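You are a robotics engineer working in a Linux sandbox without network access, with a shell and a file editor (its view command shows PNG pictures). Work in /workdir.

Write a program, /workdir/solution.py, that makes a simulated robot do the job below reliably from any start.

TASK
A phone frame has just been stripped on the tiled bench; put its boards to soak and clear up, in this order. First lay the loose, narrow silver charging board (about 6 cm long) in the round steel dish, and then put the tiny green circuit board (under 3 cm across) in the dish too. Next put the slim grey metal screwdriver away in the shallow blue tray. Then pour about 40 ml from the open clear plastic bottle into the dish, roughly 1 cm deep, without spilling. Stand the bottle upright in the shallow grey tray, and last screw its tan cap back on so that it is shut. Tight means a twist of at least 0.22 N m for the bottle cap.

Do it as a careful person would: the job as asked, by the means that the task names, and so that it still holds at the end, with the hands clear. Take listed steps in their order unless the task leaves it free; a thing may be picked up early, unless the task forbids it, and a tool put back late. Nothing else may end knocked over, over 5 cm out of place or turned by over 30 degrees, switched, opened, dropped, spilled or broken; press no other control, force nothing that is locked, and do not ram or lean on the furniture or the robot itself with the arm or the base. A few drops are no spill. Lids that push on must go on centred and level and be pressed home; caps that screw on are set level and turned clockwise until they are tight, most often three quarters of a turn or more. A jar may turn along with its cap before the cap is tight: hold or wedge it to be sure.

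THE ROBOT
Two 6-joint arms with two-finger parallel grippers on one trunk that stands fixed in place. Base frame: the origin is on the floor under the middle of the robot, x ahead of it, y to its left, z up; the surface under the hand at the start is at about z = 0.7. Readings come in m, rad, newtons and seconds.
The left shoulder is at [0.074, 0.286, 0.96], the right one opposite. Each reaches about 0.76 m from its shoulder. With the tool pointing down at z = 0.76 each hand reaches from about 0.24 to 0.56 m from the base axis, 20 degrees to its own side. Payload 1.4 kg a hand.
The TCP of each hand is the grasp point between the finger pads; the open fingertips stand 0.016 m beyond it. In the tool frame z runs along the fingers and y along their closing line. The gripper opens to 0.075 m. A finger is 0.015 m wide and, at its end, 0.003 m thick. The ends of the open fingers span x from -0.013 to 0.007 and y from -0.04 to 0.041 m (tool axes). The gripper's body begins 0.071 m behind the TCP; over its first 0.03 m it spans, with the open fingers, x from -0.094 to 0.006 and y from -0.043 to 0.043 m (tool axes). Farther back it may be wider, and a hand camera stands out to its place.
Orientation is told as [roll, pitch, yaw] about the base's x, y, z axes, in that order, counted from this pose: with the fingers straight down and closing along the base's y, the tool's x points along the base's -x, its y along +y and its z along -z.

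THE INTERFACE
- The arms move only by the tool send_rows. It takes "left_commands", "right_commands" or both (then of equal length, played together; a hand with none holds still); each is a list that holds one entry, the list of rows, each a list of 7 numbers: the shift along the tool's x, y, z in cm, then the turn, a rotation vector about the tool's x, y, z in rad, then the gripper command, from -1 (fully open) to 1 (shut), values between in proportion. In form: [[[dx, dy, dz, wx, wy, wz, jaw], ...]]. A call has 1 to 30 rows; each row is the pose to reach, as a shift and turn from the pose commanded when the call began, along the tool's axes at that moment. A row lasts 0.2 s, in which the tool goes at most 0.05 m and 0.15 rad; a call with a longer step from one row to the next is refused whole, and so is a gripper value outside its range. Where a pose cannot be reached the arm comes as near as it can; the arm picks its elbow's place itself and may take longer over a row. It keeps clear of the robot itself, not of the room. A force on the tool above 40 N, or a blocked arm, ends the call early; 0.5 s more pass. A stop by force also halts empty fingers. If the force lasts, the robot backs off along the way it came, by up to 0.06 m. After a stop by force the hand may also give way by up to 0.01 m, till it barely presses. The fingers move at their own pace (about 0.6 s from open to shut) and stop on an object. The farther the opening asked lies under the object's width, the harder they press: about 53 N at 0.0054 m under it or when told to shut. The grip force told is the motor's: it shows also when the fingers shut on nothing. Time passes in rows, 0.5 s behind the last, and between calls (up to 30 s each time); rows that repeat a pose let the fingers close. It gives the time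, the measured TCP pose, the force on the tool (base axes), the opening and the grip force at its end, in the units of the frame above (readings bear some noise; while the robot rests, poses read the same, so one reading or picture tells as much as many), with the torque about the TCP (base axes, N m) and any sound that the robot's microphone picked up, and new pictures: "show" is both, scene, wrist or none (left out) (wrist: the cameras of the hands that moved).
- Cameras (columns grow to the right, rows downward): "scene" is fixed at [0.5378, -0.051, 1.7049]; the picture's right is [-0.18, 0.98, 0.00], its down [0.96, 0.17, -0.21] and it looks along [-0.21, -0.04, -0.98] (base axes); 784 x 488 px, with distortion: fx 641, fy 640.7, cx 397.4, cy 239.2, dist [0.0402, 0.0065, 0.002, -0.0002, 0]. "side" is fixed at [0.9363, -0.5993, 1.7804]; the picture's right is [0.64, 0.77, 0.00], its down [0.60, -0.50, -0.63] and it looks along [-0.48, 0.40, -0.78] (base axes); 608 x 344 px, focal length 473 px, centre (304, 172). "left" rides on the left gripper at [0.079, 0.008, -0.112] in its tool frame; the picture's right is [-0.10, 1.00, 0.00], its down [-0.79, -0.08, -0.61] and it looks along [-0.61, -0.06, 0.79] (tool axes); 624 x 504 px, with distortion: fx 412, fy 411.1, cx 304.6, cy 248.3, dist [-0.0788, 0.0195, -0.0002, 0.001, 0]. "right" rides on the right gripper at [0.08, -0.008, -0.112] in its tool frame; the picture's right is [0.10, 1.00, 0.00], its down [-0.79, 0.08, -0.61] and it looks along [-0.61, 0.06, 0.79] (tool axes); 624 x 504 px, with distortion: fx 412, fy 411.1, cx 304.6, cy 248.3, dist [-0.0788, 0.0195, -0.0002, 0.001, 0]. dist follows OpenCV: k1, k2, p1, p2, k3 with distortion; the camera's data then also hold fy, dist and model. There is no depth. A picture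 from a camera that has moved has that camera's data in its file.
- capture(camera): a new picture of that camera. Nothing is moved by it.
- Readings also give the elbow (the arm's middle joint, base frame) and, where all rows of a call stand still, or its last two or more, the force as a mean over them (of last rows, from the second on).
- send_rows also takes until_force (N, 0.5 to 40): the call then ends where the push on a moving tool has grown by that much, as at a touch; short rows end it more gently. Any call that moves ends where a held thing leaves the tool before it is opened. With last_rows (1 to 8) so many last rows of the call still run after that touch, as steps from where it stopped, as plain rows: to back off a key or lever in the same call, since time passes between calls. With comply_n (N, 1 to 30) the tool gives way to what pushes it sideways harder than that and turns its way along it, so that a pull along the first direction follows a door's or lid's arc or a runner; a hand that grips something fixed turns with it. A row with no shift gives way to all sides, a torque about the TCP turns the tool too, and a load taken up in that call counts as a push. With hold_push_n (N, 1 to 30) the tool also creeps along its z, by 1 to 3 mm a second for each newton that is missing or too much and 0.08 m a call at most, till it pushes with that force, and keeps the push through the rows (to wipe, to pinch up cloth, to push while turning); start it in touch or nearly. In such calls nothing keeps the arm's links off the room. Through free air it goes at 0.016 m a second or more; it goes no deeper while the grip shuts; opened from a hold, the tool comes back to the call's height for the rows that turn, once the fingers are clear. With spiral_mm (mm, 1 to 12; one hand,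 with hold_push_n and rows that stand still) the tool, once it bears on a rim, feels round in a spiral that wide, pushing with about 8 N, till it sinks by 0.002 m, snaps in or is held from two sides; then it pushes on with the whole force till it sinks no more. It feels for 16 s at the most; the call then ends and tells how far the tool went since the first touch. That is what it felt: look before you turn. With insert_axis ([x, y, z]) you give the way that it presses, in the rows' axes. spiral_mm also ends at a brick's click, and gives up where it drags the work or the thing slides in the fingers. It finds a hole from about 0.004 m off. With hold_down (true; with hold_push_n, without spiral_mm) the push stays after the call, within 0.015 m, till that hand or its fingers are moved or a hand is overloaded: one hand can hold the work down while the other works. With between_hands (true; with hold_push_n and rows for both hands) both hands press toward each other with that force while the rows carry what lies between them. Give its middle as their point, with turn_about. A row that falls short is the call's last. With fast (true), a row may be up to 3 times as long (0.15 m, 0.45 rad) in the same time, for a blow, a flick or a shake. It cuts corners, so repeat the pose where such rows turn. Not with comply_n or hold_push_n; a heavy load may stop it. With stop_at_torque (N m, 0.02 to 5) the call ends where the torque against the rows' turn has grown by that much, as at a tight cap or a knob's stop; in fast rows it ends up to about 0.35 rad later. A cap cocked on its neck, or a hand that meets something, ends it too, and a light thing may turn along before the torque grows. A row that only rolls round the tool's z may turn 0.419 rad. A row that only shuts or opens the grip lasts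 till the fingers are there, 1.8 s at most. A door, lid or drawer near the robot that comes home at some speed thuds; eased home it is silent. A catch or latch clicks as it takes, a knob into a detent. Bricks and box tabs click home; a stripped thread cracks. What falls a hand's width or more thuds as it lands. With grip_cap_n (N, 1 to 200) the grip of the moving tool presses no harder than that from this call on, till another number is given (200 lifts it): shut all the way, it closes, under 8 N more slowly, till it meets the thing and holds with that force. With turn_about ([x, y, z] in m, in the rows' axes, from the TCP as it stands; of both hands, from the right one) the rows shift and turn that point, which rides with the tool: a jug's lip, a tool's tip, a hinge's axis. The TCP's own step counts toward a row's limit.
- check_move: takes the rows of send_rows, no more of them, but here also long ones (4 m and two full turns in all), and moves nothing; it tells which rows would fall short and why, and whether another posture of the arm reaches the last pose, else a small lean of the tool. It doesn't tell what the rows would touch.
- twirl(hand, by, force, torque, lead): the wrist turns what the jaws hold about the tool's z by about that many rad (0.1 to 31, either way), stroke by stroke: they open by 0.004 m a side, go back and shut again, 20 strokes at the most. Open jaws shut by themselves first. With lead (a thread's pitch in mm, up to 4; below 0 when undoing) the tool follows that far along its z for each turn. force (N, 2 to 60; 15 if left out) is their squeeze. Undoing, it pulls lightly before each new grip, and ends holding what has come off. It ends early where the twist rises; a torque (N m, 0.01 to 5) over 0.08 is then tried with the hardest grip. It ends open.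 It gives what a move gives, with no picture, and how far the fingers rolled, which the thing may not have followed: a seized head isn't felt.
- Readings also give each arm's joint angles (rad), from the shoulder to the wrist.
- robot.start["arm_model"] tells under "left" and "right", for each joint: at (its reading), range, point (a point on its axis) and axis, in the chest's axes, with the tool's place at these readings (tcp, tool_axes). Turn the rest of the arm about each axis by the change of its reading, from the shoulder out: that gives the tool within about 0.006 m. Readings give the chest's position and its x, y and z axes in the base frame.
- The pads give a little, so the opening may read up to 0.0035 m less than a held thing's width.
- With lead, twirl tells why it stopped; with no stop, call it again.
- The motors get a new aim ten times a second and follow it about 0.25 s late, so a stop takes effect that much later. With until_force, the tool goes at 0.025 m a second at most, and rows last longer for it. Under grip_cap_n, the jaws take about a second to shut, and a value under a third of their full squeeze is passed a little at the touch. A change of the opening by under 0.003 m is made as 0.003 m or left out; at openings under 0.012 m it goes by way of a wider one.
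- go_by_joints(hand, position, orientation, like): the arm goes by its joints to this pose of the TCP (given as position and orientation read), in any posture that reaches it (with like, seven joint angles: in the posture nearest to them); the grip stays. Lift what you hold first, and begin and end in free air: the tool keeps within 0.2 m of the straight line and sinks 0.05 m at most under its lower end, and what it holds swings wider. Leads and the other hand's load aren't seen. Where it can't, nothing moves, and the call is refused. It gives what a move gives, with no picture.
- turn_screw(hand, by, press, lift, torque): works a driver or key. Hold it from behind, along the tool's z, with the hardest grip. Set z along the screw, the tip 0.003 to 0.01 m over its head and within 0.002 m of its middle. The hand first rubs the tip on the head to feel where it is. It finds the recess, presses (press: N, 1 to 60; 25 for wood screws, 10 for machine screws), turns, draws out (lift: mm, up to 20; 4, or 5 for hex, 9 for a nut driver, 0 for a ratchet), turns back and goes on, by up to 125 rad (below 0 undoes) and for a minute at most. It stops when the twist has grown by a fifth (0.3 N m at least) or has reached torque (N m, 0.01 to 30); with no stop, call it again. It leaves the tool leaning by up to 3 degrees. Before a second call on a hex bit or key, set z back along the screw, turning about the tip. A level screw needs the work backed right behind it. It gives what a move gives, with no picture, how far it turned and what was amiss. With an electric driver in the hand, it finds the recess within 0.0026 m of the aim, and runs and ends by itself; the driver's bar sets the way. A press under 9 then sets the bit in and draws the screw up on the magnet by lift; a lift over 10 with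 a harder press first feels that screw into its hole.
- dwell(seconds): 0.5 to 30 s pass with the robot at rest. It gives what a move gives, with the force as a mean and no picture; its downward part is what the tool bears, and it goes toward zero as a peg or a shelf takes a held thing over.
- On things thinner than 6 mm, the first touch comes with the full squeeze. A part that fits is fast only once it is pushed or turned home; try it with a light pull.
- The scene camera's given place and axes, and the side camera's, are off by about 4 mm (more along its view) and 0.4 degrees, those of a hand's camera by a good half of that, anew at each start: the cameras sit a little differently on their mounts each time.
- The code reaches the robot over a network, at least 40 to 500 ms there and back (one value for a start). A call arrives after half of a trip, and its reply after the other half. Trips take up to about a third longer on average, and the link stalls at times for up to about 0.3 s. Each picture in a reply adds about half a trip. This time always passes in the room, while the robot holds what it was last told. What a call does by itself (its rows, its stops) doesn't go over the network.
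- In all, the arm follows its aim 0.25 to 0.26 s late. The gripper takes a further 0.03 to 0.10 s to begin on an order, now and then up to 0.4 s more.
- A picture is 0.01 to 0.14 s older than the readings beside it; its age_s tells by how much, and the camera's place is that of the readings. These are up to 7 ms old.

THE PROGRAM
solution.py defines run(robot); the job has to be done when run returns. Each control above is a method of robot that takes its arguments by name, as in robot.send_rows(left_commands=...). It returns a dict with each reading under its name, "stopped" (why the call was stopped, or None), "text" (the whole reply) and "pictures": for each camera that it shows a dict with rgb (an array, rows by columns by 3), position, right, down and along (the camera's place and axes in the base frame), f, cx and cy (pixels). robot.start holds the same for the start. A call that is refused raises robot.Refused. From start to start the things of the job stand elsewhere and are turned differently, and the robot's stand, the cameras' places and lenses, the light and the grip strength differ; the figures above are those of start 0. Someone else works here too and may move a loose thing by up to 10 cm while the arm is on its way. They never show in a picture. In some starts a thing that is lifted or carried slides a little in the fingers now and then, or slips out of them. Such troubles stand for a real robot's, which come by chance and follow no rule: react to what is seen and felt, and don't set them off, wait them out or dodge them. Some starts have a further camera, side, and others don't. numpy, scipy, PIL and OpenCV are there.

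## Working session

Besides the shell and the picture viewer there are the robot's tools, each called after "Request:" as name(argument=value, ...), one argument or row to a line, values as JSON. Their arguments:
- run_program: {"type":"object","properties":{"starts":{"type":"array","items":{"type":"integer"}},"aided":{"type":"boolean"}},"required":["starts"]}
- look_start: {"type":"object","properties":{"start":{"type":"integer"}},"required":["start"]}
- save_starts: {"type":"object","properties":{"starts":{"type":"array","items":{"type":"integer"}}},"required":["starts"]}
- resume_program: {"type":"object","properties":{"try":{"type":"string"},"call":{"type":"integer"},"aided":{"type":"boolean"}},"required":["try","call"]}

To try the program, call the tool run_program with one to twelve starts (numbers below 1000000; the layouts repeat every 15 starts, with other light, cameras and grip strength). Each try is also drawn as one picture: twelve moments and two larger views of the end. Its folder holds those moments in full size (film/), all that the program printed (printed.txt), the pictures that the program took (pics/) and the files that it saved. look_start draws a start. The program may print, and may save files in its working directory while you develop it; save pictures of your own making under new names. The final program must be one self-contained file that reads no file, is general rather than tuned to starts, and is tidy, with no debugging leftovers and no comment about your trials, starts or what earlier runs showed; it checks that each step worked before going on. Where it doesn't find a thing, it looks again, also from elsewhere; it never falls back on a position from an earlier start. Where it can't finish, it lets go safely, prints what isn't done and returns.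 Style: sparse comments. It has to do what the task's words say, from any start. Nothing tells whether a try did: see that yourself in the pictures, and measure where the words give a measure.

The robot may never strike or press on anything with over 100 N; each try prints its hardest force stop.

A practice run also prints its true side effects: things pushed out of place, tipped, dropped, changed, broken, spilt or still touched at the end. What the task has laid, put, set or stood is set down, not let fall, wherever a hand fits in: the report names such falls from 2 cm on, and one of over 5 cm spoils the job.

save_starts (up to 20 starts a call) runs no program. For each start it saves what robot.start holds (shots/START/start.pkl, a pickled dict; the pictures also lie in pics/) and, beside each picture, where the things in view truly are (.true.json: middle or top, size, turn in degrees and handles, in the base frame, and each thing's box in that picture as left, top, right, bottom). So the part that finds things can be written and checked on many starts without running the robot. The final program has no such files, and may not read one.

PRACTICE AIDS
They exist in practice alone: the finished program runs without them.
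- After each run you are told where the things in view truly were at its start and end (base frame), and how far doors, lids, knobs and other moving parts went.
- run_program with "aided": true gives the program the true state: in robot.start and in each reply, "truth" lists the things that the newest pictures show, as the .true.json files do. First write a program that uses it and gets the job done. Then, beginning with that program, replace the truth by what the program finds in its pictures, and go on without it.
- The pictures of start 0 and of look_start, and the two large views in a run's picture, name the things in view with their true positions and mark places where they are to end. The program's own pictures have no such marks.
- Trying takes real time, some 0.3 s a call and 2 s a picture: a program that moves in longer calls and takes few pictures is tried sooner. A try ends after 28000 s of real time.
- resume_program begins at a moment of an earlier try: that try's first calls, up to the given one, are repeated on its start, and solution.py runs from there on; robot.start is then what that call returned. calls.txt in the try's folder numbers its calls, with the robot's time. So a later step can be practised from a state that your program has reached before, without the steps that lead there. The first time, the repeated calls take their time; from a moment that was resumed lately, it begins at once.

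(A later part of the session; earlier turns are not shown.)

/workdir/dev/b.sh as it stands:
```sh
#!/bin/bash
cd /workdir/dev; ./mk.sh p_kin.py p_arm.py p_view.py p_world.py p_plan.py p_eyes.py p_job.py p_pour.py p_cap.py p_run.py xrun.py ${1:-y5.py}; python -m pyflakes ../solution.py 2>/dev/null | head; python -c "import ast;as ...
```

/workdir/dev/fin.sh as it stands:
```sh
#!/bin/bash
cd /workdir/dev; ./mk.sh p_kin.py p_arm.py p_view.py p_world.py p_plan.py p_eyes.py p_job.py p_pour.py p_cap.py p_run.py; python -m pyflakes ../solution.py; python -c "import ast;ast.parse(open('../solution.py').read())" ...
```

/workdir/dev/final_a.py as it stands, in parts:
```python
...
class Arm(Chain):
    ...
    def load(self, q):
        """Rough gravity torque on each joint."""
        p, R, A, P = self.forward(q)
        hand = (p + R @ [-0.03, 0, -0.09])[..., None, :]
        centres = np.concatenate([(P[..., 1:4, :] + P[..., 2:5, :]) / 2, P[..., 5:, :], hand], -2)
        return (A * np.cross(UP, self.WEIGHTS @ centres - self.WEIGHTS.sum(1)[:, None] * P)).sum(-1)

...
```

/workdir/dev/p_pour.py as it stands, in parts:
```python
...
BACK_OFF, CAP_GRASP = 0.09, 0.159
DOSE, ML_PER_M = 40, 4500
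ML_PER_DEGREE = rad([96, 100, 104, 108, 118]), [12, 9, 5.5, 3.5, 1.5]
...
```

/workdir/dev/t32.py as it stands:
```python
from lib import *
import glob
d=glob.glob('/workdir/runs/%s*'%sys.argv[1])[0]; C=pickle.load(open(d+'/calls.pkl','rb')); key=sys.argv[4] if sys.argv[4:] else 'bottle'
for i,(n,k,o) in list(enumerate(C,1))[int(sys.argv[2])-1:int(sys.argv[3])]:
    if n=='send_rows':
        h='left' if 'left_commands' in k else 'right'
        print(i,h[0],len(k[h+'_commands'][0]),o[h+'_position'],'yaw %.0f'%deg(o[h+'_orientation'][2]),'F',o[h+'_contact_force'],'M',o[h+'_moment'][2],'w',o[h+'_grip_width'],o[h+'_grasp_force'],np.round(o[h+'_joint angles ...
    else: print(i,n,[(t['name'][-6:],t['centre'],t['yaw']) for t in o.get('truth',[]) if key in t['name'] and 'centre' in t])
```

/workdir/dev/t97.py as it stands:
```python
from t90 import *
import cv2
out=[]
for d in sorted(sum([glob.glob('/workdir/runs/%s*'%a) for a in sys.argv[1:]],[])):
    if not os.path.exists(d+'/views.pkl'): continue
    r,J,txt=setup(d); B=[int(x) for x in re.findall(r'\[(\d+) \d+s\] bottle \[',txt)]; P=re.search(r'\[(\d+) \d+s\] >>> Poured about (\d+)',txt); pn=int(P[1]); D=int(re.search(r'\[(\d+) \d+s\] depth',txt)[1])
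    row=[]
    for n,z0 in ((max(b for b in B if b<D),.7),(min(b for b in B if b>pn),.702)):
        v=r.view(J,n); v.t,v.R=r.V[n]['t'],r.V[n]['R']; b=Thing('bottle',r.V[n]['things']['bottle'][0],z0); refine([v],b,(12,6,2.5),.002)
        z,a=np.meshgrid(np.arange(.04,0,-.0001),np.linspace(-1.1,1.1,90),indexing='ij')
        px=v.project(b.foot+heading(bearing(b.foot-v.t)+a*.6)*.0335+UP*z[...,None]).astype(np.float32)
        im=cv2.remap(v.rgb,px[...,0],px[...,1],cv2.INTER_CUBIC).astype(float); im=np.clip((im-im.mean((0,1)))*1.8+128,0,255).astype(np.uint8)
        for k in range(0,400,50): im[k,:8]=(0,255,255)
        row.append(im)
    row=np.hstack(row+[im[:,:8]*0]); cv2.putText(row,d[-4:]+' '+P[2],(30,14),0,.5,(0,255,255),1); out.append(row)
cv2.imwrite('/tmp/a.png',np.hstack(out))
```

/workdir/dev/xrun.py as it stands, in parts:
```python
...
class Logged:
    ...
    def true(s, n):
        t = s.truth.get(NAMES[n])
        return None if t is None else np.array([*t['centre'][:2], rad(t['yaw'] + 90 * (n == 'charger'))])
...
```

View /tmp/a.png

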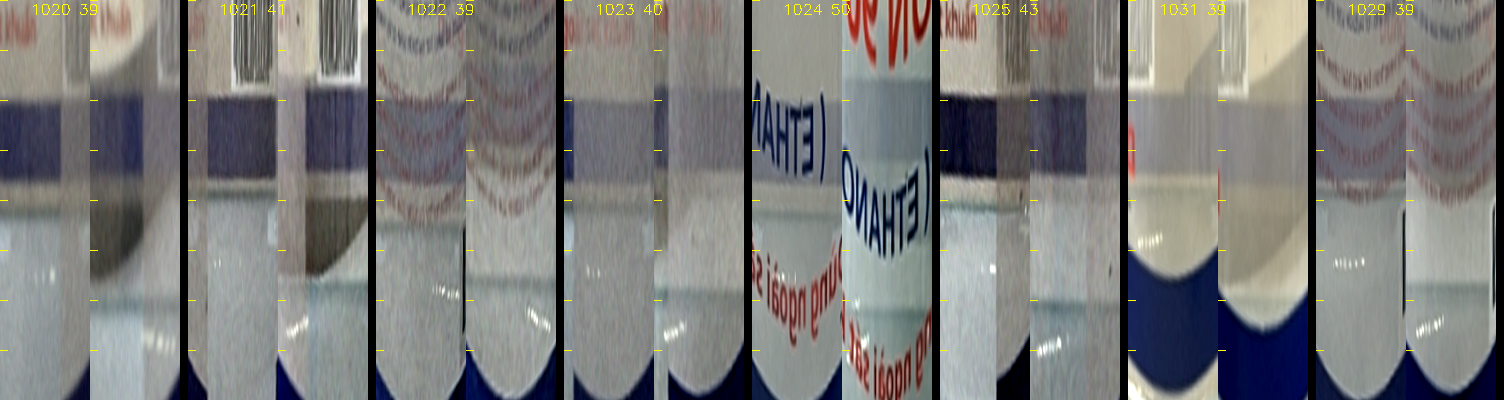

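```bash
cd /workdir; python - <<'E'
import json,glob
f=sorted(glob.glob('shots/0/pics/*scene*.true.json')+glob.glob('shots/0/*scene*.true.json'))[0]
T=json.load(open(f)); T=T if isinstance(T,list) else T.get('things',T)
for t in T:
    if any(k in t['name'] for k in ('dish','bottle','board')): print(t)
E
sed -n 52,78p dev/p_view.py | cut -c1-190; grep -h "w 0.0" runs/068*/notes.txt | head -3; python dev/t32.py 068_start1029 108 118 zzz 2>/dev/null | cut -c1-130 || true; cd dev;  python t32.py 068_start1029 108 118 zzz | cut -c1-130
```

```text
{'name': 'charging board', 'centre': [0.334, 0.073, 0.702], 'size': [0.016, 0.062, 0.004], 'yaw': 14.0, 'tilt': 0, 'foot_top_z': [0.7, 0.704], 'box': [474, 251, 513, 263]}
{'name': 'dish', 'top': [0.529, -0.134, 0.704], 'size': [0.056, 0.056], 'yaw': 172.0}
{'name': 'small circuit board', 'centre': [0.327, 0.174, 0.701], 'size': [0.028, 0.024, 0.001], 'yaw': -60.0, 'tilt': 0, 'foot_top_z': [0.7, 0.701], 'box': [547, 257, 566, 272]}
{'name': 'steel alcohol dish', 'centre': [0.529, -0.134, 0.716], 'size': [0.088, 0.086, 0.032], 'yaw': 172.0, 'tilt': 0, 'foot_top_z': [0.7, 0.732], 'box': [310, 326, 369, 387]}
{'name': 'board tray', 'top': [0.505, 0.061, 0.702], 'size': [0.176, 0.116], 'yaw': 6.0}
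{'name': 'alcohol bottle', 'centre': [0.611, -0.286, 0.778], 'size': [0.071, 0.071, 0.156], 'yaw': 104.0, 'tilt': 0, 'foot_top_z': [0.7, 0.856], 'box': [186, 370, 256, 424]}
{'name': 'bottle cap', 'centre': [0.39, -0.06, 0.711], 'size': [0.033, 0.033, 0.022], 'yaw': -90.0, 'tilt': 0, 'foot_top_z': [0.7, 0.722], 'box': [394, 264, 416, 287]}
{'name': 'blue board tray', 'centre': [0.505, 0.061, 0.712], 'size': [0.19, 0.13, 0.024], 'yaw': 6.0, 'tilt': 0, 'foot_top_z': [0.7, 0.724], 'box': [425, 297, 516, 432]}
        return [np.float32(kernel) for kernel in (rim.real, rim.imag, inside / inside.sum(), around / around.sum())]


CHIP = [(12.6, -12.3), (14.2, 5.9), (10.8, 11.5), (-8.2, 12.3), (-13.4, 4.3), (-14.2, -1.3), (-8.4, -1.5), (-7.4, -7.7), (0.6, -11.3)]
DRIVER = [(-49.5, -4.2), (17, -4.2), (21.5, -2.8), (30.5, -2.2), (30.5, -0.8), (49.5, -0.8)]
BOTTLE = np.array([(35.1, 0, 50), (35.1, 0, 103), (28, 0, 118), (12.2, 0, 133), (12.2, 0, 156)]) / 1000
# Heights of the label's edges; between the first two runs a blue band.
LABEL = (0.0205, 0.029, 0.0995)
SHAPES = {
    "blue tray": Shape(rounded(0.1889, 0.1291, 0.012), 0.0234, 180, taper=0.0043, wall=0.007),
    "grey tray": Shape(rounded(0.1883, 0.1285, 0.012), 0.0234, 180, taper=0.0043, wall=0.007),
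    "phone": Shape(rounded(0.1494, 0.0717, 0.0096), 0.0044, 180, taper=0),
    "dish": Shape(disc(0.0433), 0.0318, 0, wall=0.007),
    "can": Shape(disc(0.027), 0.02, 0, tall=0.14),
    "bottle": Shape(disc(0.0355), 0.02, 0, tall=0.156),
    "chip": Shape(np.array(CHIP) / 1000, 0.001, 360),
    "cap": Shape(disc(0.016), 0.022, 0, taper=0),
    "charger": Shape(rounded(0.062, 0.016, 0.003), 0.002, 180),
    # Its thin tip hardly shows, so it is given more room lengthwise.
    "screwdriver": Shape(np.array(DRIVER + [(x, -y) for x, y in DRIVER[::-1]]) / 1000, 0.004, 360, stretch=1.45),
}
# A bias, and the weights of the cues along the outline, inside it and around it.
LOOKS = {
    "blue tray": (-2.4, dict(edge=0.7, hard=0.8), dict(blue=4.8), {}),
    "grey tray": (-4.4, dict(edge=2.8, hard=2.6), dict(blue=-2, grey=3.6, dark=2.1, black=-1.5),
                  dict(grey=-3.3)),
    "phone": (-4.3, dict(edge=1.7, hard=1.5), dict(tan=-3.2, dark=2, black=-0.9, busy=1.1),
[59 201s] picked charger w 0.0149 lean 0.0
[77 261s] picked chip w 0.0218 lean 0.0
[94 318s] picked screwdriver w 0.0071 lean 4.0
108 capture []
109 r 2 [0.4669, -0.3721, 0.8101] yaw 20 F [2.7, 0.5, -4.5] M -0.08 w 0.075 0.0  
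110 r 3 [0.4907, -0.3619, 0.7964] yaw 21 F [-3.2, 0.1, 2.5] M 0.02 w 0.075 0.0  
111 capture []
112 r 2 [0.49, -0.3667, 0.7966] yaw 21 F [2.3, -0.8, -1.5] M -0.02 w 0.075 0.1  
113 r 2 [0.4951, -0.3588, 0.7891] yaw 21 F [-2.9, 0.4, 2.5] M 0.02 w 0.075 0.1  
114 r 2 [0.4964, -0.3626, 0.7904] yaw 20 F [-0.5, 0.3, -3.5] M -0.02 w 0.075 0.1  
115 r 2 [0.4973, -0.3644, 0.7921] yaw 21 F [2.9, 0.5, -2.3] M 0.0 w 0.075 0.0  
116 r 2 [0.4968, -0.3596, 0.7911] yaw 21 F [0.2, -1.5, 0.6] M 0.01 w 0.075 0.1  
117 r 12 [0.5393, -0.345, 0.7635] yaw 21 F [-3.1, 0.2, 1.7] M 0.05 w 0.075 0.1  
118 r 4 [0.5408, -0.3455, 0.764] yaw 21 F [-2.4, 0.8, 1.5] M 0.03 w 0.0693 55.9  
108 capture []
109 r 2 [0.4669, -0.3721, 0.8101] yaw 20 F [2.7, 0.5, -4.5] M -0.08 w 0.075 0.0  
110 r 3 [0.4907, -0.3619, 0.7964] yaw 21 F [-3.2, 0.1, 2.5] M 0.02 w 0.075 0.0  
111 capture []
112 r 2 [0.49, -0.3667, 0.7966] yaw 21 F [2.3, -0.8, -1.5] M -0.02 w 0.075 0.1  
113 r 2 [0.4951, -0.3588, 0.7891] yaw 21 F [-2.9, 0.4, 2.5] M 0.02 w 0.075 0.1  
114 r 2 [0.4964, -0.3626, 0.7904] yaw 20 F [-0.5, 0.3, -3.5] M -0.02 w 0.075 0.1  
115 r 2 [0.4973, -0.3644, 0.7921] yaw 21 F [2.9, 0.5, -2.3] M 0.0 w 0.075 0.0  
116 r 2 [0.4968, -0.3596, 0.7911] yaw 21 F [0.2, -1.5, 0.6] M 0.01 w 0.075 0.1  
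117 r 12 [0.5393, -0.345, 0.7635] yaw 21 F [-3.1, 0.2, 1.7] M 0.05 w 0.075 0.1  
118 r 4 [0.5408, -0.3455, 0.764] yaw 21 F [-2.4, 0.8, 1.5] M 0.03 w 0.0693 55.9  
```

```bash
cd /workdir/dev; sed -i 's/DOSE, ML_PER_M = 40, 4500/DOSE, ML_PER_M = 40, 4150/' p_pour.py; grep -n "4600\|4500\|ML_PER_M" y5*.py xrun.py; ./b.sh; md5sum ../solution.py
```

```text
y5.py:12:        o = _d(*a); say(r, 'depth %.1f' % (o * 1e3), 'tilt %.1f' % deg(J.tilt), 'ml %.0f' % (o * ML_PER_M)); return o
33b6509c82aab567019e6b6d5450c600  ../solution.py
```

Request:
run_program(
  starts=[1040,1041,1042,1043,1044],
)

```text
start 1040: the program ran to its end; ended at 808 s after 331 calls; force stops 0; side effects: none; picture: runs/070_start1040/film.png
truly, at the start (base frame, m): charging board middle [0.41, 0.084, 0.702], turned -163.0 degrees; dish top [0.435, -0.01, 0.704], turned 87.0 degrees; small circuit board middle [0.259, 0.103, 0.701], turned 40.0 degrees; steel alcohol dish middle [0.435, -0.01, 0.716], turned 87.0 degrees; grey precision screwdriver middle [0.362, 0.28, 0.704], turned -155.0 degrees; board tray top [0.52, 0.19, 0.702], turned -90.0 degrees; alcohol bottle middle [0.628, -0.363, 0.778], turned 97.0 degrees; scrap tray top [0.355, -0.263, 0.702], turned 58.0 degrees; bottle cap middle [0.34, -0.01, 0.711], turned -90.0 degrees; grey scrap tray middle [0.355, -0.263, 0.712], turned 58.0 degrees; blue board tray middle [0.52, 0.19, 0.712], turned -90.0 degrees; foil tape strip middle [0.584, -0.012, 0.702], turned -90.0 degrees; foil tape tail middle [0.604, -0.012, 0.702], turned to -0.2 degrees (shut 0.0, open 100.0); stripped phone frame middle [0.6, -0.05, 0.703], turned -90.0 degrees; foil tape tail middle [0.62, -0.012, 0.702], turned to 0.2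 degrees (shut 0.0, open 100.0)
truly, at the end (base frame, m): charging board middle [0.433, -0.009, 0.706], turned 171.0 degrees; dish top [0.433, -0.01, 0.704], turned 87.0 degrees; small circuit board middle [0.434, -0.008, 0.708], turned 10.0 degrees; steel alcohol dish middle [0.433, -0.01, 0.716], turned 87.0 degrees; grey precision screwdriver middle [0.514, 0.178, 0.706], turned -110.0 degrees; board tray top [0.52, 0.19, 0.702], turned -90.0 degrees; alcohol bottle middle [0.333, -0.263, 0.78], turned 170.0 degrees; scrap tray top [0.355, -0.263, 0.702], turned 58.0 degrees; bottle cap middle [0.333, -0.263, 0.85], turned -4.0 degrees; grey scrap tray middle [0.355, -0.263, 0.712], turned 58.0 degrees; empty red can middle [0.566, 0.404, 0.768], turned -132.0 degrees
truly, parts that move: foil tape tail turns from 0 (shut) to 100 (open) degrees: -0.2 at the start, -0.2 to -0.2 on the way, -0.2 at the end; foil tape tail turns from 0 (shut) to 100 (open) degrees: 0.2 at the start, 0.2 to 0.2 on the way, 0.2 at the end; near board catch slides from 0 (shut) to 1 (open) mm: -0 at the start, -0 to -0 on the way, -0 at the end; far board catch slides from 0 (shut) to 1 (open) mm: -0 at the start, -0 to -0 on the way, -0 at the end; foil tape tail turns from 0 (shut) to 100 (open) degrees: -0.2 at the start, -0.2 to -0.2 on the way, -0.2 at the end
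Poured about 39 ml.

start 1041: the program ran to its end; ended at 797 s after 314 calls; force stops 0; side effects: none; picture: runs/070_start1041/film.png
truly, at the start (base frame, m): charging board middle [0.335, 0.094, 0.702], turned 16.0 degrees; dish top [0.518, -0.009, 0.704], turned -79.0 degrees; small circuit board middle [0.369, 0.186, 0.701], turned 161.0 degrees; steel alcohol dish middle [0.518, -0.009, 0.716], turned -79.0 degrees; grey precision screwdriver middle [0.342, 0.378, 0.704], turned 119.0 degrees; board tray top [0.57, 0.24, 0.702], turned -90.0 degrees; alcohol bottle middle [0.67, -0.278, 0.778], turned -24.0 degrees; scrap tray top [0.429, -0.212, 0.702], turned -58.0 degrees; bottle cap middle [0.39, 0.04, 0.711], turned -90.0 degrees; grey scrap tray middle [0.429, -0.212, 0.712], turned -58.0 degrees; blue board tray middle [0.57, 0.24, 0.712], turned -90.0 degrees; foil tape strip middle [0.634, 0.038, 0.702], turned -90.0 degrees
truly, at the end (base frame, m): charging board middle [0.508, -0.012, 0.706], turned -49.0 degrees; dish top [0.511, -0.009, 0.704], turned -78.0 degrees; small circuit board middle [0.511, -0.011, 0.708], turned 40.0 degrees; steel alcohol dish middle [0.511, -0.009, 0.716], turned -78.0 degrees; grey precision screwdriver middle [0.563, 0.242, 0.706], turned 71.0 degrees; board tray top [0.57, 0.24, 0.702], turned -90.0 degrees; alcohol bottle middle [0.415, -0.218, 0.78], turned 17.0 degrees; scrap tray top [0.429, -0.212, 0.702], turned -58.0 degrees; bottle cap middle [0.415, -0.218, 0.85], turned -6.0 degrees; grey scrap tray middle [0.429, -0.212, 0.712], turned -58.0 degrees; empty red can middle [0.616, 0.454, 0.768], turned -132.0 degrees
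truly, parts that move: foil tape tail turns from 0 (shut) to 100 (open) degrees: -0.2 at the start, -0.2 to -0.2 on the way, -0.2 at the end; foil tape tail turns from 0 (shut) to 100 (open) degrees: 0.2 at the start, 0.2 to 0.2 on the way, 0.2 at the end; far board catch slides from 0 (shut) to 1 (open) mm: -0 at the start, -0 to -0 on the way, -0 at the end; near board catch slides from 0 (shut) to 1 (open) mm: -0 at the start, -0 to -0 on the way, -0 at the end; foil tape tail turns from 0 (shut) to 100 (open) degrees: -0.2 at the start, -0.2 to -0.2 on the way, -0.2 at the end
Poured about 39 ml.
Trying again: the cap does not go over the neck.

start 1042: the program ran to its end; ended at 706 s after 286 calls; force stops 0; side effects: none; picture: runs/070_start1042/film.png
truly, at the start (base frame, m): charging board middle [0.254, 0.147, 0.702], turned 23.0 degrees; dish top [0.436, -0.008, 0.704], turned 161.0 degrees; small circuit board middle [0.376, 0.206, 0.701], turned -143.0 degrees; steel alcohol dish middle [0.436, -0.008, 0.716], turned 161.0 degrees; grey precision screwdriver middle [0.227, 0.285, 0.704], turned -103.0 degrees; board tray top [0.47, 0.24, 0.702], turned -90.0 degrees; alcohol bottle middle [0.534, -0.159, 0.778], turned -119.0 degrees; scrap tray top [0.256, -0.158, 0.702], turned 76.0 degrees; grey scrap tray middle [0.256, -0.158, 0.712], turned 76.0 degrees; blue board tray middle [0.47, 0.24, 0.712], turned -90.0 degrees; bottle cap middle [0.29, 0.04, 0.711], turned -90.0 degrees; empty red can middle [0.516, 0.454, 0.768], turned -132.0 degrees; foil tape strip middle [0.534, 0.038, 0.702], turned -90.0 degrees; foil tape tail middle [0.554, 0.038, 0.702], turned to -0.2 degrees (shut 0.0, open 100.0); stripped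 phone frame middle [0.55, 0.0, 0.703], turned -90.0 degrees; foil tape tail middle [0.57, 0.038, 0.702], turned to 0.2 degrees (shut 0.0, open 100.0)
truly, at the end (base frame, m): charging board middle [0.434, -0.005, 0.706], turned -40.0 degrees; dish top [0.437, -0.009, 0.704], turned 161.0 degrees; small circuit board middle [0.437, -0.009, 0.707], turned -129.0 degrees; steel alcohol dish middle [0.437, -0.009, 0.716], turned 161.0 degrees; grey precision screwdriver middle [0.468, 0.244, 0.706], turned -110.0 degrees; board tray top [0.47, 0.24, 0.702], turned -90.0 degrees; alcohol bottle middle [0.238, -0.156, 0.78], turned 160.0 degrees; scrap tray top [0.257, -0.158, 0.702], turned 76.0 degrees; bottle cap middle [0.238, -0.156, 0.85], turned 34.0 degrees; empty red can middle [0.516, 0.454, 0.768], turned -132.0 degrees; grey scrap tray middle [0.257, -0.158, 0.712], turned 76.0 degrees; blue board tray middle [0.47, 0.24, 0.712], turned -90.0 degrees; sponge middle [0.38, -0.708, 0.716]; narrow charger lead tip middle [0.543, -0.443, 0.703], turned 179.0 degrees; yellow power strip middle [0.554, -0.576, 0.726], turned -104.0 degrees
truly, parts that move: foil tape tail turns from 0 (shut) to 100 (open) degrees: -0.2 at the start, -0.2 to -0.2 on the way, -0.2 at the end; foil tape tail turns from 0 (shut) to 100 (open) degrees: 0.2 at the start, 0.2 to 0.2 on the way, 0.2 at the end; far board catch slides from 0 (shut) to 1 (open) mm: -0 at the start, -0 to -0 on the way, -0 at the end; near board catch slides from 0 (shut) to 1 (open) mm: -0 at the start, -0 to -0 on the way, -0 at the end; curved tweezers arm turns from 0 (shut) to 4 (open) degrees: -0 at the start, -0 to -0 on the way, -0 at the end
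Poured about 38 ml.

start 1043: the program ran to its end; ended at 917 s after 378 calls; force stops 0; side effects: none; picture: runs/070_start1043/film.png
truly, at the start (base frame, m): charging board middle [0.252, 0.194, 0.702], turned 3.0 degrees; dish top [0.49, 0.074, 0.704], turned 12.0 degrees; small circuit board middle [0.325, 0.334, 0.701], turned 169.0 degrees; steel alcohol dish middle [0.49, 0.074, 0.716], turned 12.0 degrees; grey precision screwdriver middle [0.388, 0.196, 0.704], turned 140.0 degrees; board tray top [0.52, 0.24, 0.702], turned -90.0 degrees; alcohol bottle middle [0.604, -0.235, 0.778], turned 60.0 degrees; scrap tray top [0.352, -0.109, 0.702], turned -23.0 degrees; grey scrap tray middle [0.352, -0.109, 0.712], turned -23.0 degrees; bottle cap middle [0.34, 0.04, 0.711], turned -90.0 degrees; blue board tray middle [0.52, 0.24, 0.712], turned -90.0 degrees; empty red can middle [0.566, 0.454, 0.768], turned -132.0 degrees; foil tape strip middle [0.584, 0.038, 0.702], turned -90.0 degrees; stripped phone frame middle [0.6, 0.0, 0.703], turned -90.0 degrees; foil tape tail middle [0.604, 0.038, 0.702], turned to -0.2 degrees (shut 0.0, open 100.0); foil tape tail middle [0.62, 0.038, 0.702], turned to 0.2 degrees (shut 0.0, open 100.0)
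truly, at the end (base frame, m): charging board middle [0.489, 0.072, 0.706], turned -20.0 degrees; dish top [0.49, 0.074, 0.704], turned 12.0 degrees; small circuit board middle [0.49, 0.078, 0.708], turned 79.0 degrees; steel alcohol dish middle [0.49, 0.074, 0.716], turned 12.0 degrees; grey precision screwdriver middle [0.517, 0.24, 0.706], turned 120.0 degrees; board tray top [0.52, 0.24, 0.702], turned -90.0 degrees; alcohol bottle middle [0.331, -0.111, 0.78], turned 113.0 degrees; scrap tray top [0.353, -0.109, 0.702], turned -23.0 degrees; bottle cap middle [0.331, -0.111, 0.85], turned 8.0 degrees; empty red can middle [0.566, 0.454, 0.768], turned -132.0 degrees; sponge middle [0.43, -0.708, 0.716]; grey scrap tray middle [0.353, -0.109, 0.712], turned -23.0 degrees; blue board tray middle [0.52, 0.24, 0.712], turned -90.0 degrees
truly, parts that move: foil tape tail turns from 0 (shut) to 100 (open) degrees: -0.2 at the start, -0.2 to -0.2 on the way, -0.2 at the end; foil tape tail turns from 0 (shut) to 100 (open) degrees: 0.2 at the start, 0.2 to 0.2 on the way, 0.2 at the end; near board catch slides from 0 (shut) to 1 (open) mm: -0 at the start, -0 to -0 on the way, -0 at the end; far board catch slides from 0 (shut) to 1 (open) mm: -0 at the start, -0 to -0 on the way, -0 at the end; foil tape tail turns from 0 (shut) to 100 (open) degrees: -0.2 at the start, -0.2 to -0.2 on the way, -0.2 at the end
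Trying again: the bottle has slid too far to pour this way.
Trying again: the dish is out of reach with this grip.
Trying again: the right arm cannot reach [0.429 0.152 0.817].
Poured about 39 ml.

start 1044: the program ran to its end; ended at 699 s after 285 calls; force stops 0; side effects: none; picture: runs/070_start1044/film.png
truly, at the start (base frame, m): charging board middle [0.343, 0.098, 0.702], turned -170.0 degrees; dish top [0.452, -0.013, 0.704], turned -92.0 degrees; small circuit board middle [0.331, 0.276, 0.701], turned -65.0 degrees; steel alcohol dish middle [0.452, -0.013, 0.716], turned -92.0 degrees; grey precision screwdriver middle [0.409, 0.135, 0.704], turned 124.0 degrees; board tray top [0.52, 0.19, 0.702], turned -90.0 degrees; alcohol bottle middle [0.537, -0.345, 0.778], turned -128.0 degrees; scrap tray top [0.379, -0.233, 0.702], turned -109.0 degrees; grey scrap tray middle [0.379, -0.233, 0.712], turned -109.0 degrees; bottle cap middle [0.34, -0.01, 0.711], turned -90.0 degrees; stripped phone frame middle [0.6, -0.05, 0.703], turned -90.0 degrees; foil tape strip middle [0.584, -0.012, 0.702], turned -90.0 degrees; blue board tray middle [0.52, 0.19, 0.712], turned -90.0 degrees; foil tape tail middle [0.604, -0.012, 0.702], turned to -0.2 degrees (shut 0.0, open 100.0); foil tape tail middle [0.62, -0.012, 0.702], turned to 0.2 degrees (shut 0.0, open 100.0)
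truly, at the end (base frame, m): charging board middle [0.452, -0.014, 0.706], turned 140.0 degrees; dish top [0.452, -0.013, 0.704], turned -92.0 degrees; small circuit board middle [0.45, -0.012, 0.708], turned -65.0 degrees; steel alcohol dish middle [0.452, -0.013, 0.716], turned -92.0 degrees; grey precision screwdriver middle [0.517, 0.192, 0.706], turned 110.0 degrees; board tray top [0.52, 0.19, 0.702], turned -90.0 degrees; alcohol bottle middle [0.37, -0.239, 0.78], turned -91.0 degrees; scrap tray top [0.379, -0.233, 0.702], turned -109.0 degrees; bottle cap middle [0.37, -0.239, 0.85], turned 4.0 degrees; grey scrap tray middle [0.379, -0.233, 0.712], turned -109.0 degrees; empty red can middle [0.566, 0.404, 0.768], turned -132.0 degrees
truly, parts that move: foil tape tail turns from 0 (shut) to 100 (open) degrees: -0.2 at the start, -0.2 to -0.2 on the way, -0.2 at the end; foil tape tail turns from 0 (shut) to 100 (open) degrees: 0.2 at the start, 0.2 to 0.2 on the way, 0.2 at the end; far board catch slides from 0 (shut) to 1 (open) mm: -0 at the start, -0 to -0 on the way, -0 at the end; near board catch slides from 0 (shut) to 1 (open) mm: -0 at the start, -0 to -0 on the way, -0 at the end; foil tape tail turns from 0 (shut) to 100 (open) degrees: -0.2 at the start, -0.2 to -0.2 on the way, -0.2 at the end
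Poured about 39 ml.
```

```bash
cd /workdir/dev; sed -i 's/a\*.6)\*.0335/a*.6)*.0348/' t97.py; OMP_NUM_THREADS=1 timeout 500 python t97.py 070; python -c "
import cv2; cv2.imwrite('/tmp/a.png',cv2.resize(cv2.imread('/tmp/a.png'),None,fx=1.5,fy=1.5))"; for d in ../runs/070_*; do echo $d; grep -E "SLID|depth [1-9]|>>>" $d/notes.txt | sed 's/\[\([0-9]*\) [0-9]*s\]/\1/; s/depth //; s/tilt //' | cut -c1-70 | tr '\n' ';'; echo; done
```

```text
../runs/070_start1040
162 SLID [-6.  0. 70.] 57.0;187 SLID [-7.  0. 66.] 53.0;193 2.7 103.2 ml 11;195 2.7 103.2 ml 11;201 5.4 105.1 ml 23;203 5.4 105.1 ml 23;209 8.0 107.6 ml 33;211 8.2 107.6 ml 34;217 9.1 109.2 ml 38;219 9.1 109.2 ml 38;220 SLID [-6.  0. 59.] 54.0;226 9.3 108.8 ml 39;228 8.9 108.8 ml 37;229 SLID [-3.  0. 57.] 52.0;235 9.5 106.8 ml 39;237 9.3 106.8 ml 39;238 >>> Poured about 39 ml.;247 SLID [-7.  0. 53.] 55.0;
../runs/070_start1041
114 SLID [-4. -0. 73.] 60.0;177 1.7 103.6 ml 7;179 1.7 103.6 ml 7;185 5.6 106.9 ml 23;187 5.9 106.9 ml 24;193 8.3 109.9 ml 35;195 7.9 109.9 ml 33;201 8.8 112.2 ml 37;203 8.8 112.2 ml 37;209 9.1 113.5 ml 38;211 9.1 113.5 ml 38;217 9.4 114.4 ml 39;219 9.4 114.4 ml 39;220 >>> Poured about 39 ml.;256 >>> Trying again: the cap does not go over the neck.;
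../runs/070_start1042
109 SLID [-3.  0. 74.] 60.0;171 2.5 103.6 ml 11;173 2.5 103.6 ml 11;179 6.4 105.7 ml 27;181 6.4 105.7 ml 27;187 8.4 108.3 ml 35;189 8.4 108.3 ml 35;195 9.3 109.8 ml 39;197 9.2 109.8 ml 38;198 >>> Poured about 38 ml.;
../runs/070_start1043
146 SLID [-2. -0. 75.] 59.0;195 SLID [ 1. -0. 76.] 56.0;195 >>> Trying again: the bottle has slid too far to pour this way.;203 >>> Trying again: the dish is out of reach with this grip.;222 SLID [-3. -0. 73.] 59.0;225 SLID [-2. -0. 74.] 55.0;229 >>> Trying again: the right arm cannot reach [0.429 0.152 0.817].;262 5.2 103.5 ml 21;264 5.2 103.5 ml 21;270 5.7 105.5 ml 23;272 5.4 105.5 ml 22;278 7.2 108.1 ml 30;280 7.4 108.1 ml 31;286 9.4 110.7 ml 39;288 9.2 110.7 ml 38;294 9.2 111.4 ml 38;296 9.4 111.4 ml 39;297 >>> Poured about 39 ml.;
../runs/070_start1044
171 2.7 103.6 ml 11;173 2.7 103.6 ml 11;179 5.6 105.7 ml 23;181 5.3 105.7 ml 22;187 7.5 108.3 ml 31;189 7.5 108.3 ml 31;195 8.6 110.9 ml 36;197 8.4 110.9 ml 35;203 9.5 112.6 ml 39;205 9.5 112.6 ml 39;206 >>> Poured about 39 ml.;
```

View /tmp/a.png

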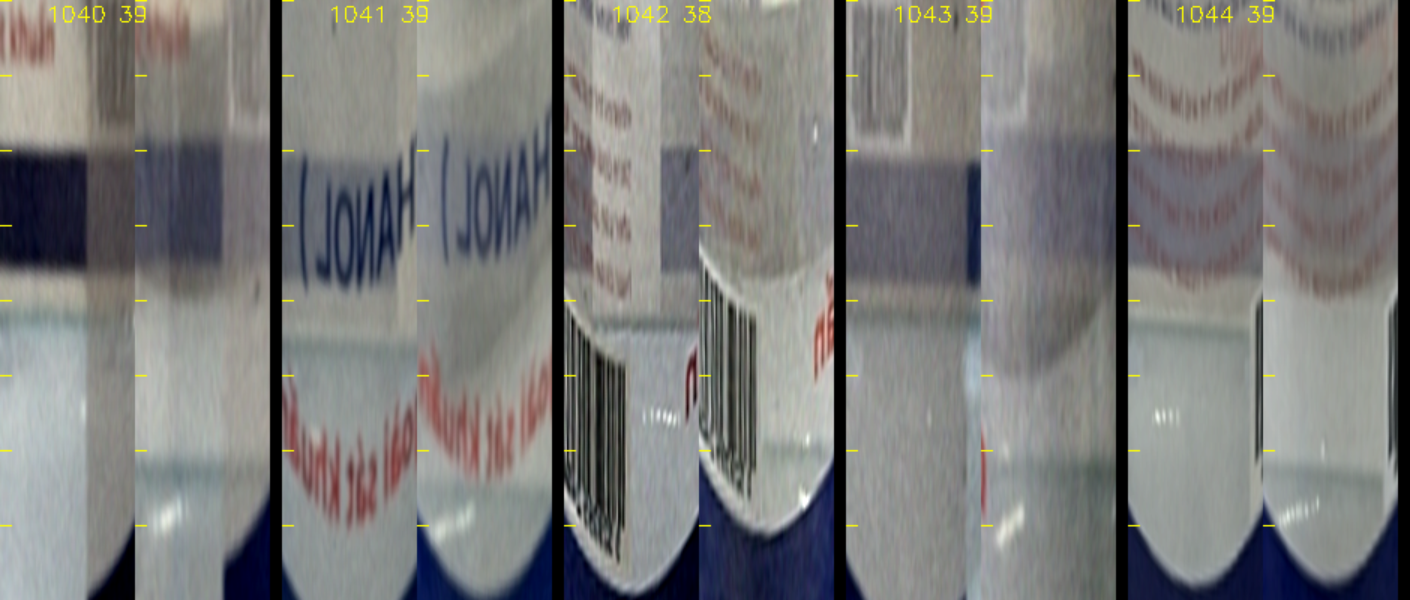

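```bash
cd /workdir/dev; ./fin.sh 2>&1 | tail -2; cp ../solution.py final_b.py; diff final_a.py final_b.py
```

```text
 1722 11042 90041 ../solution.py
cc7bcdcb3286f75cbd33a8e2c25cfc4d  ../solution.py
1286c1286
< DOSE, ML_PER_M = 40, 4500
---
> DOSE, ML_PER_M = 40, 4150
```

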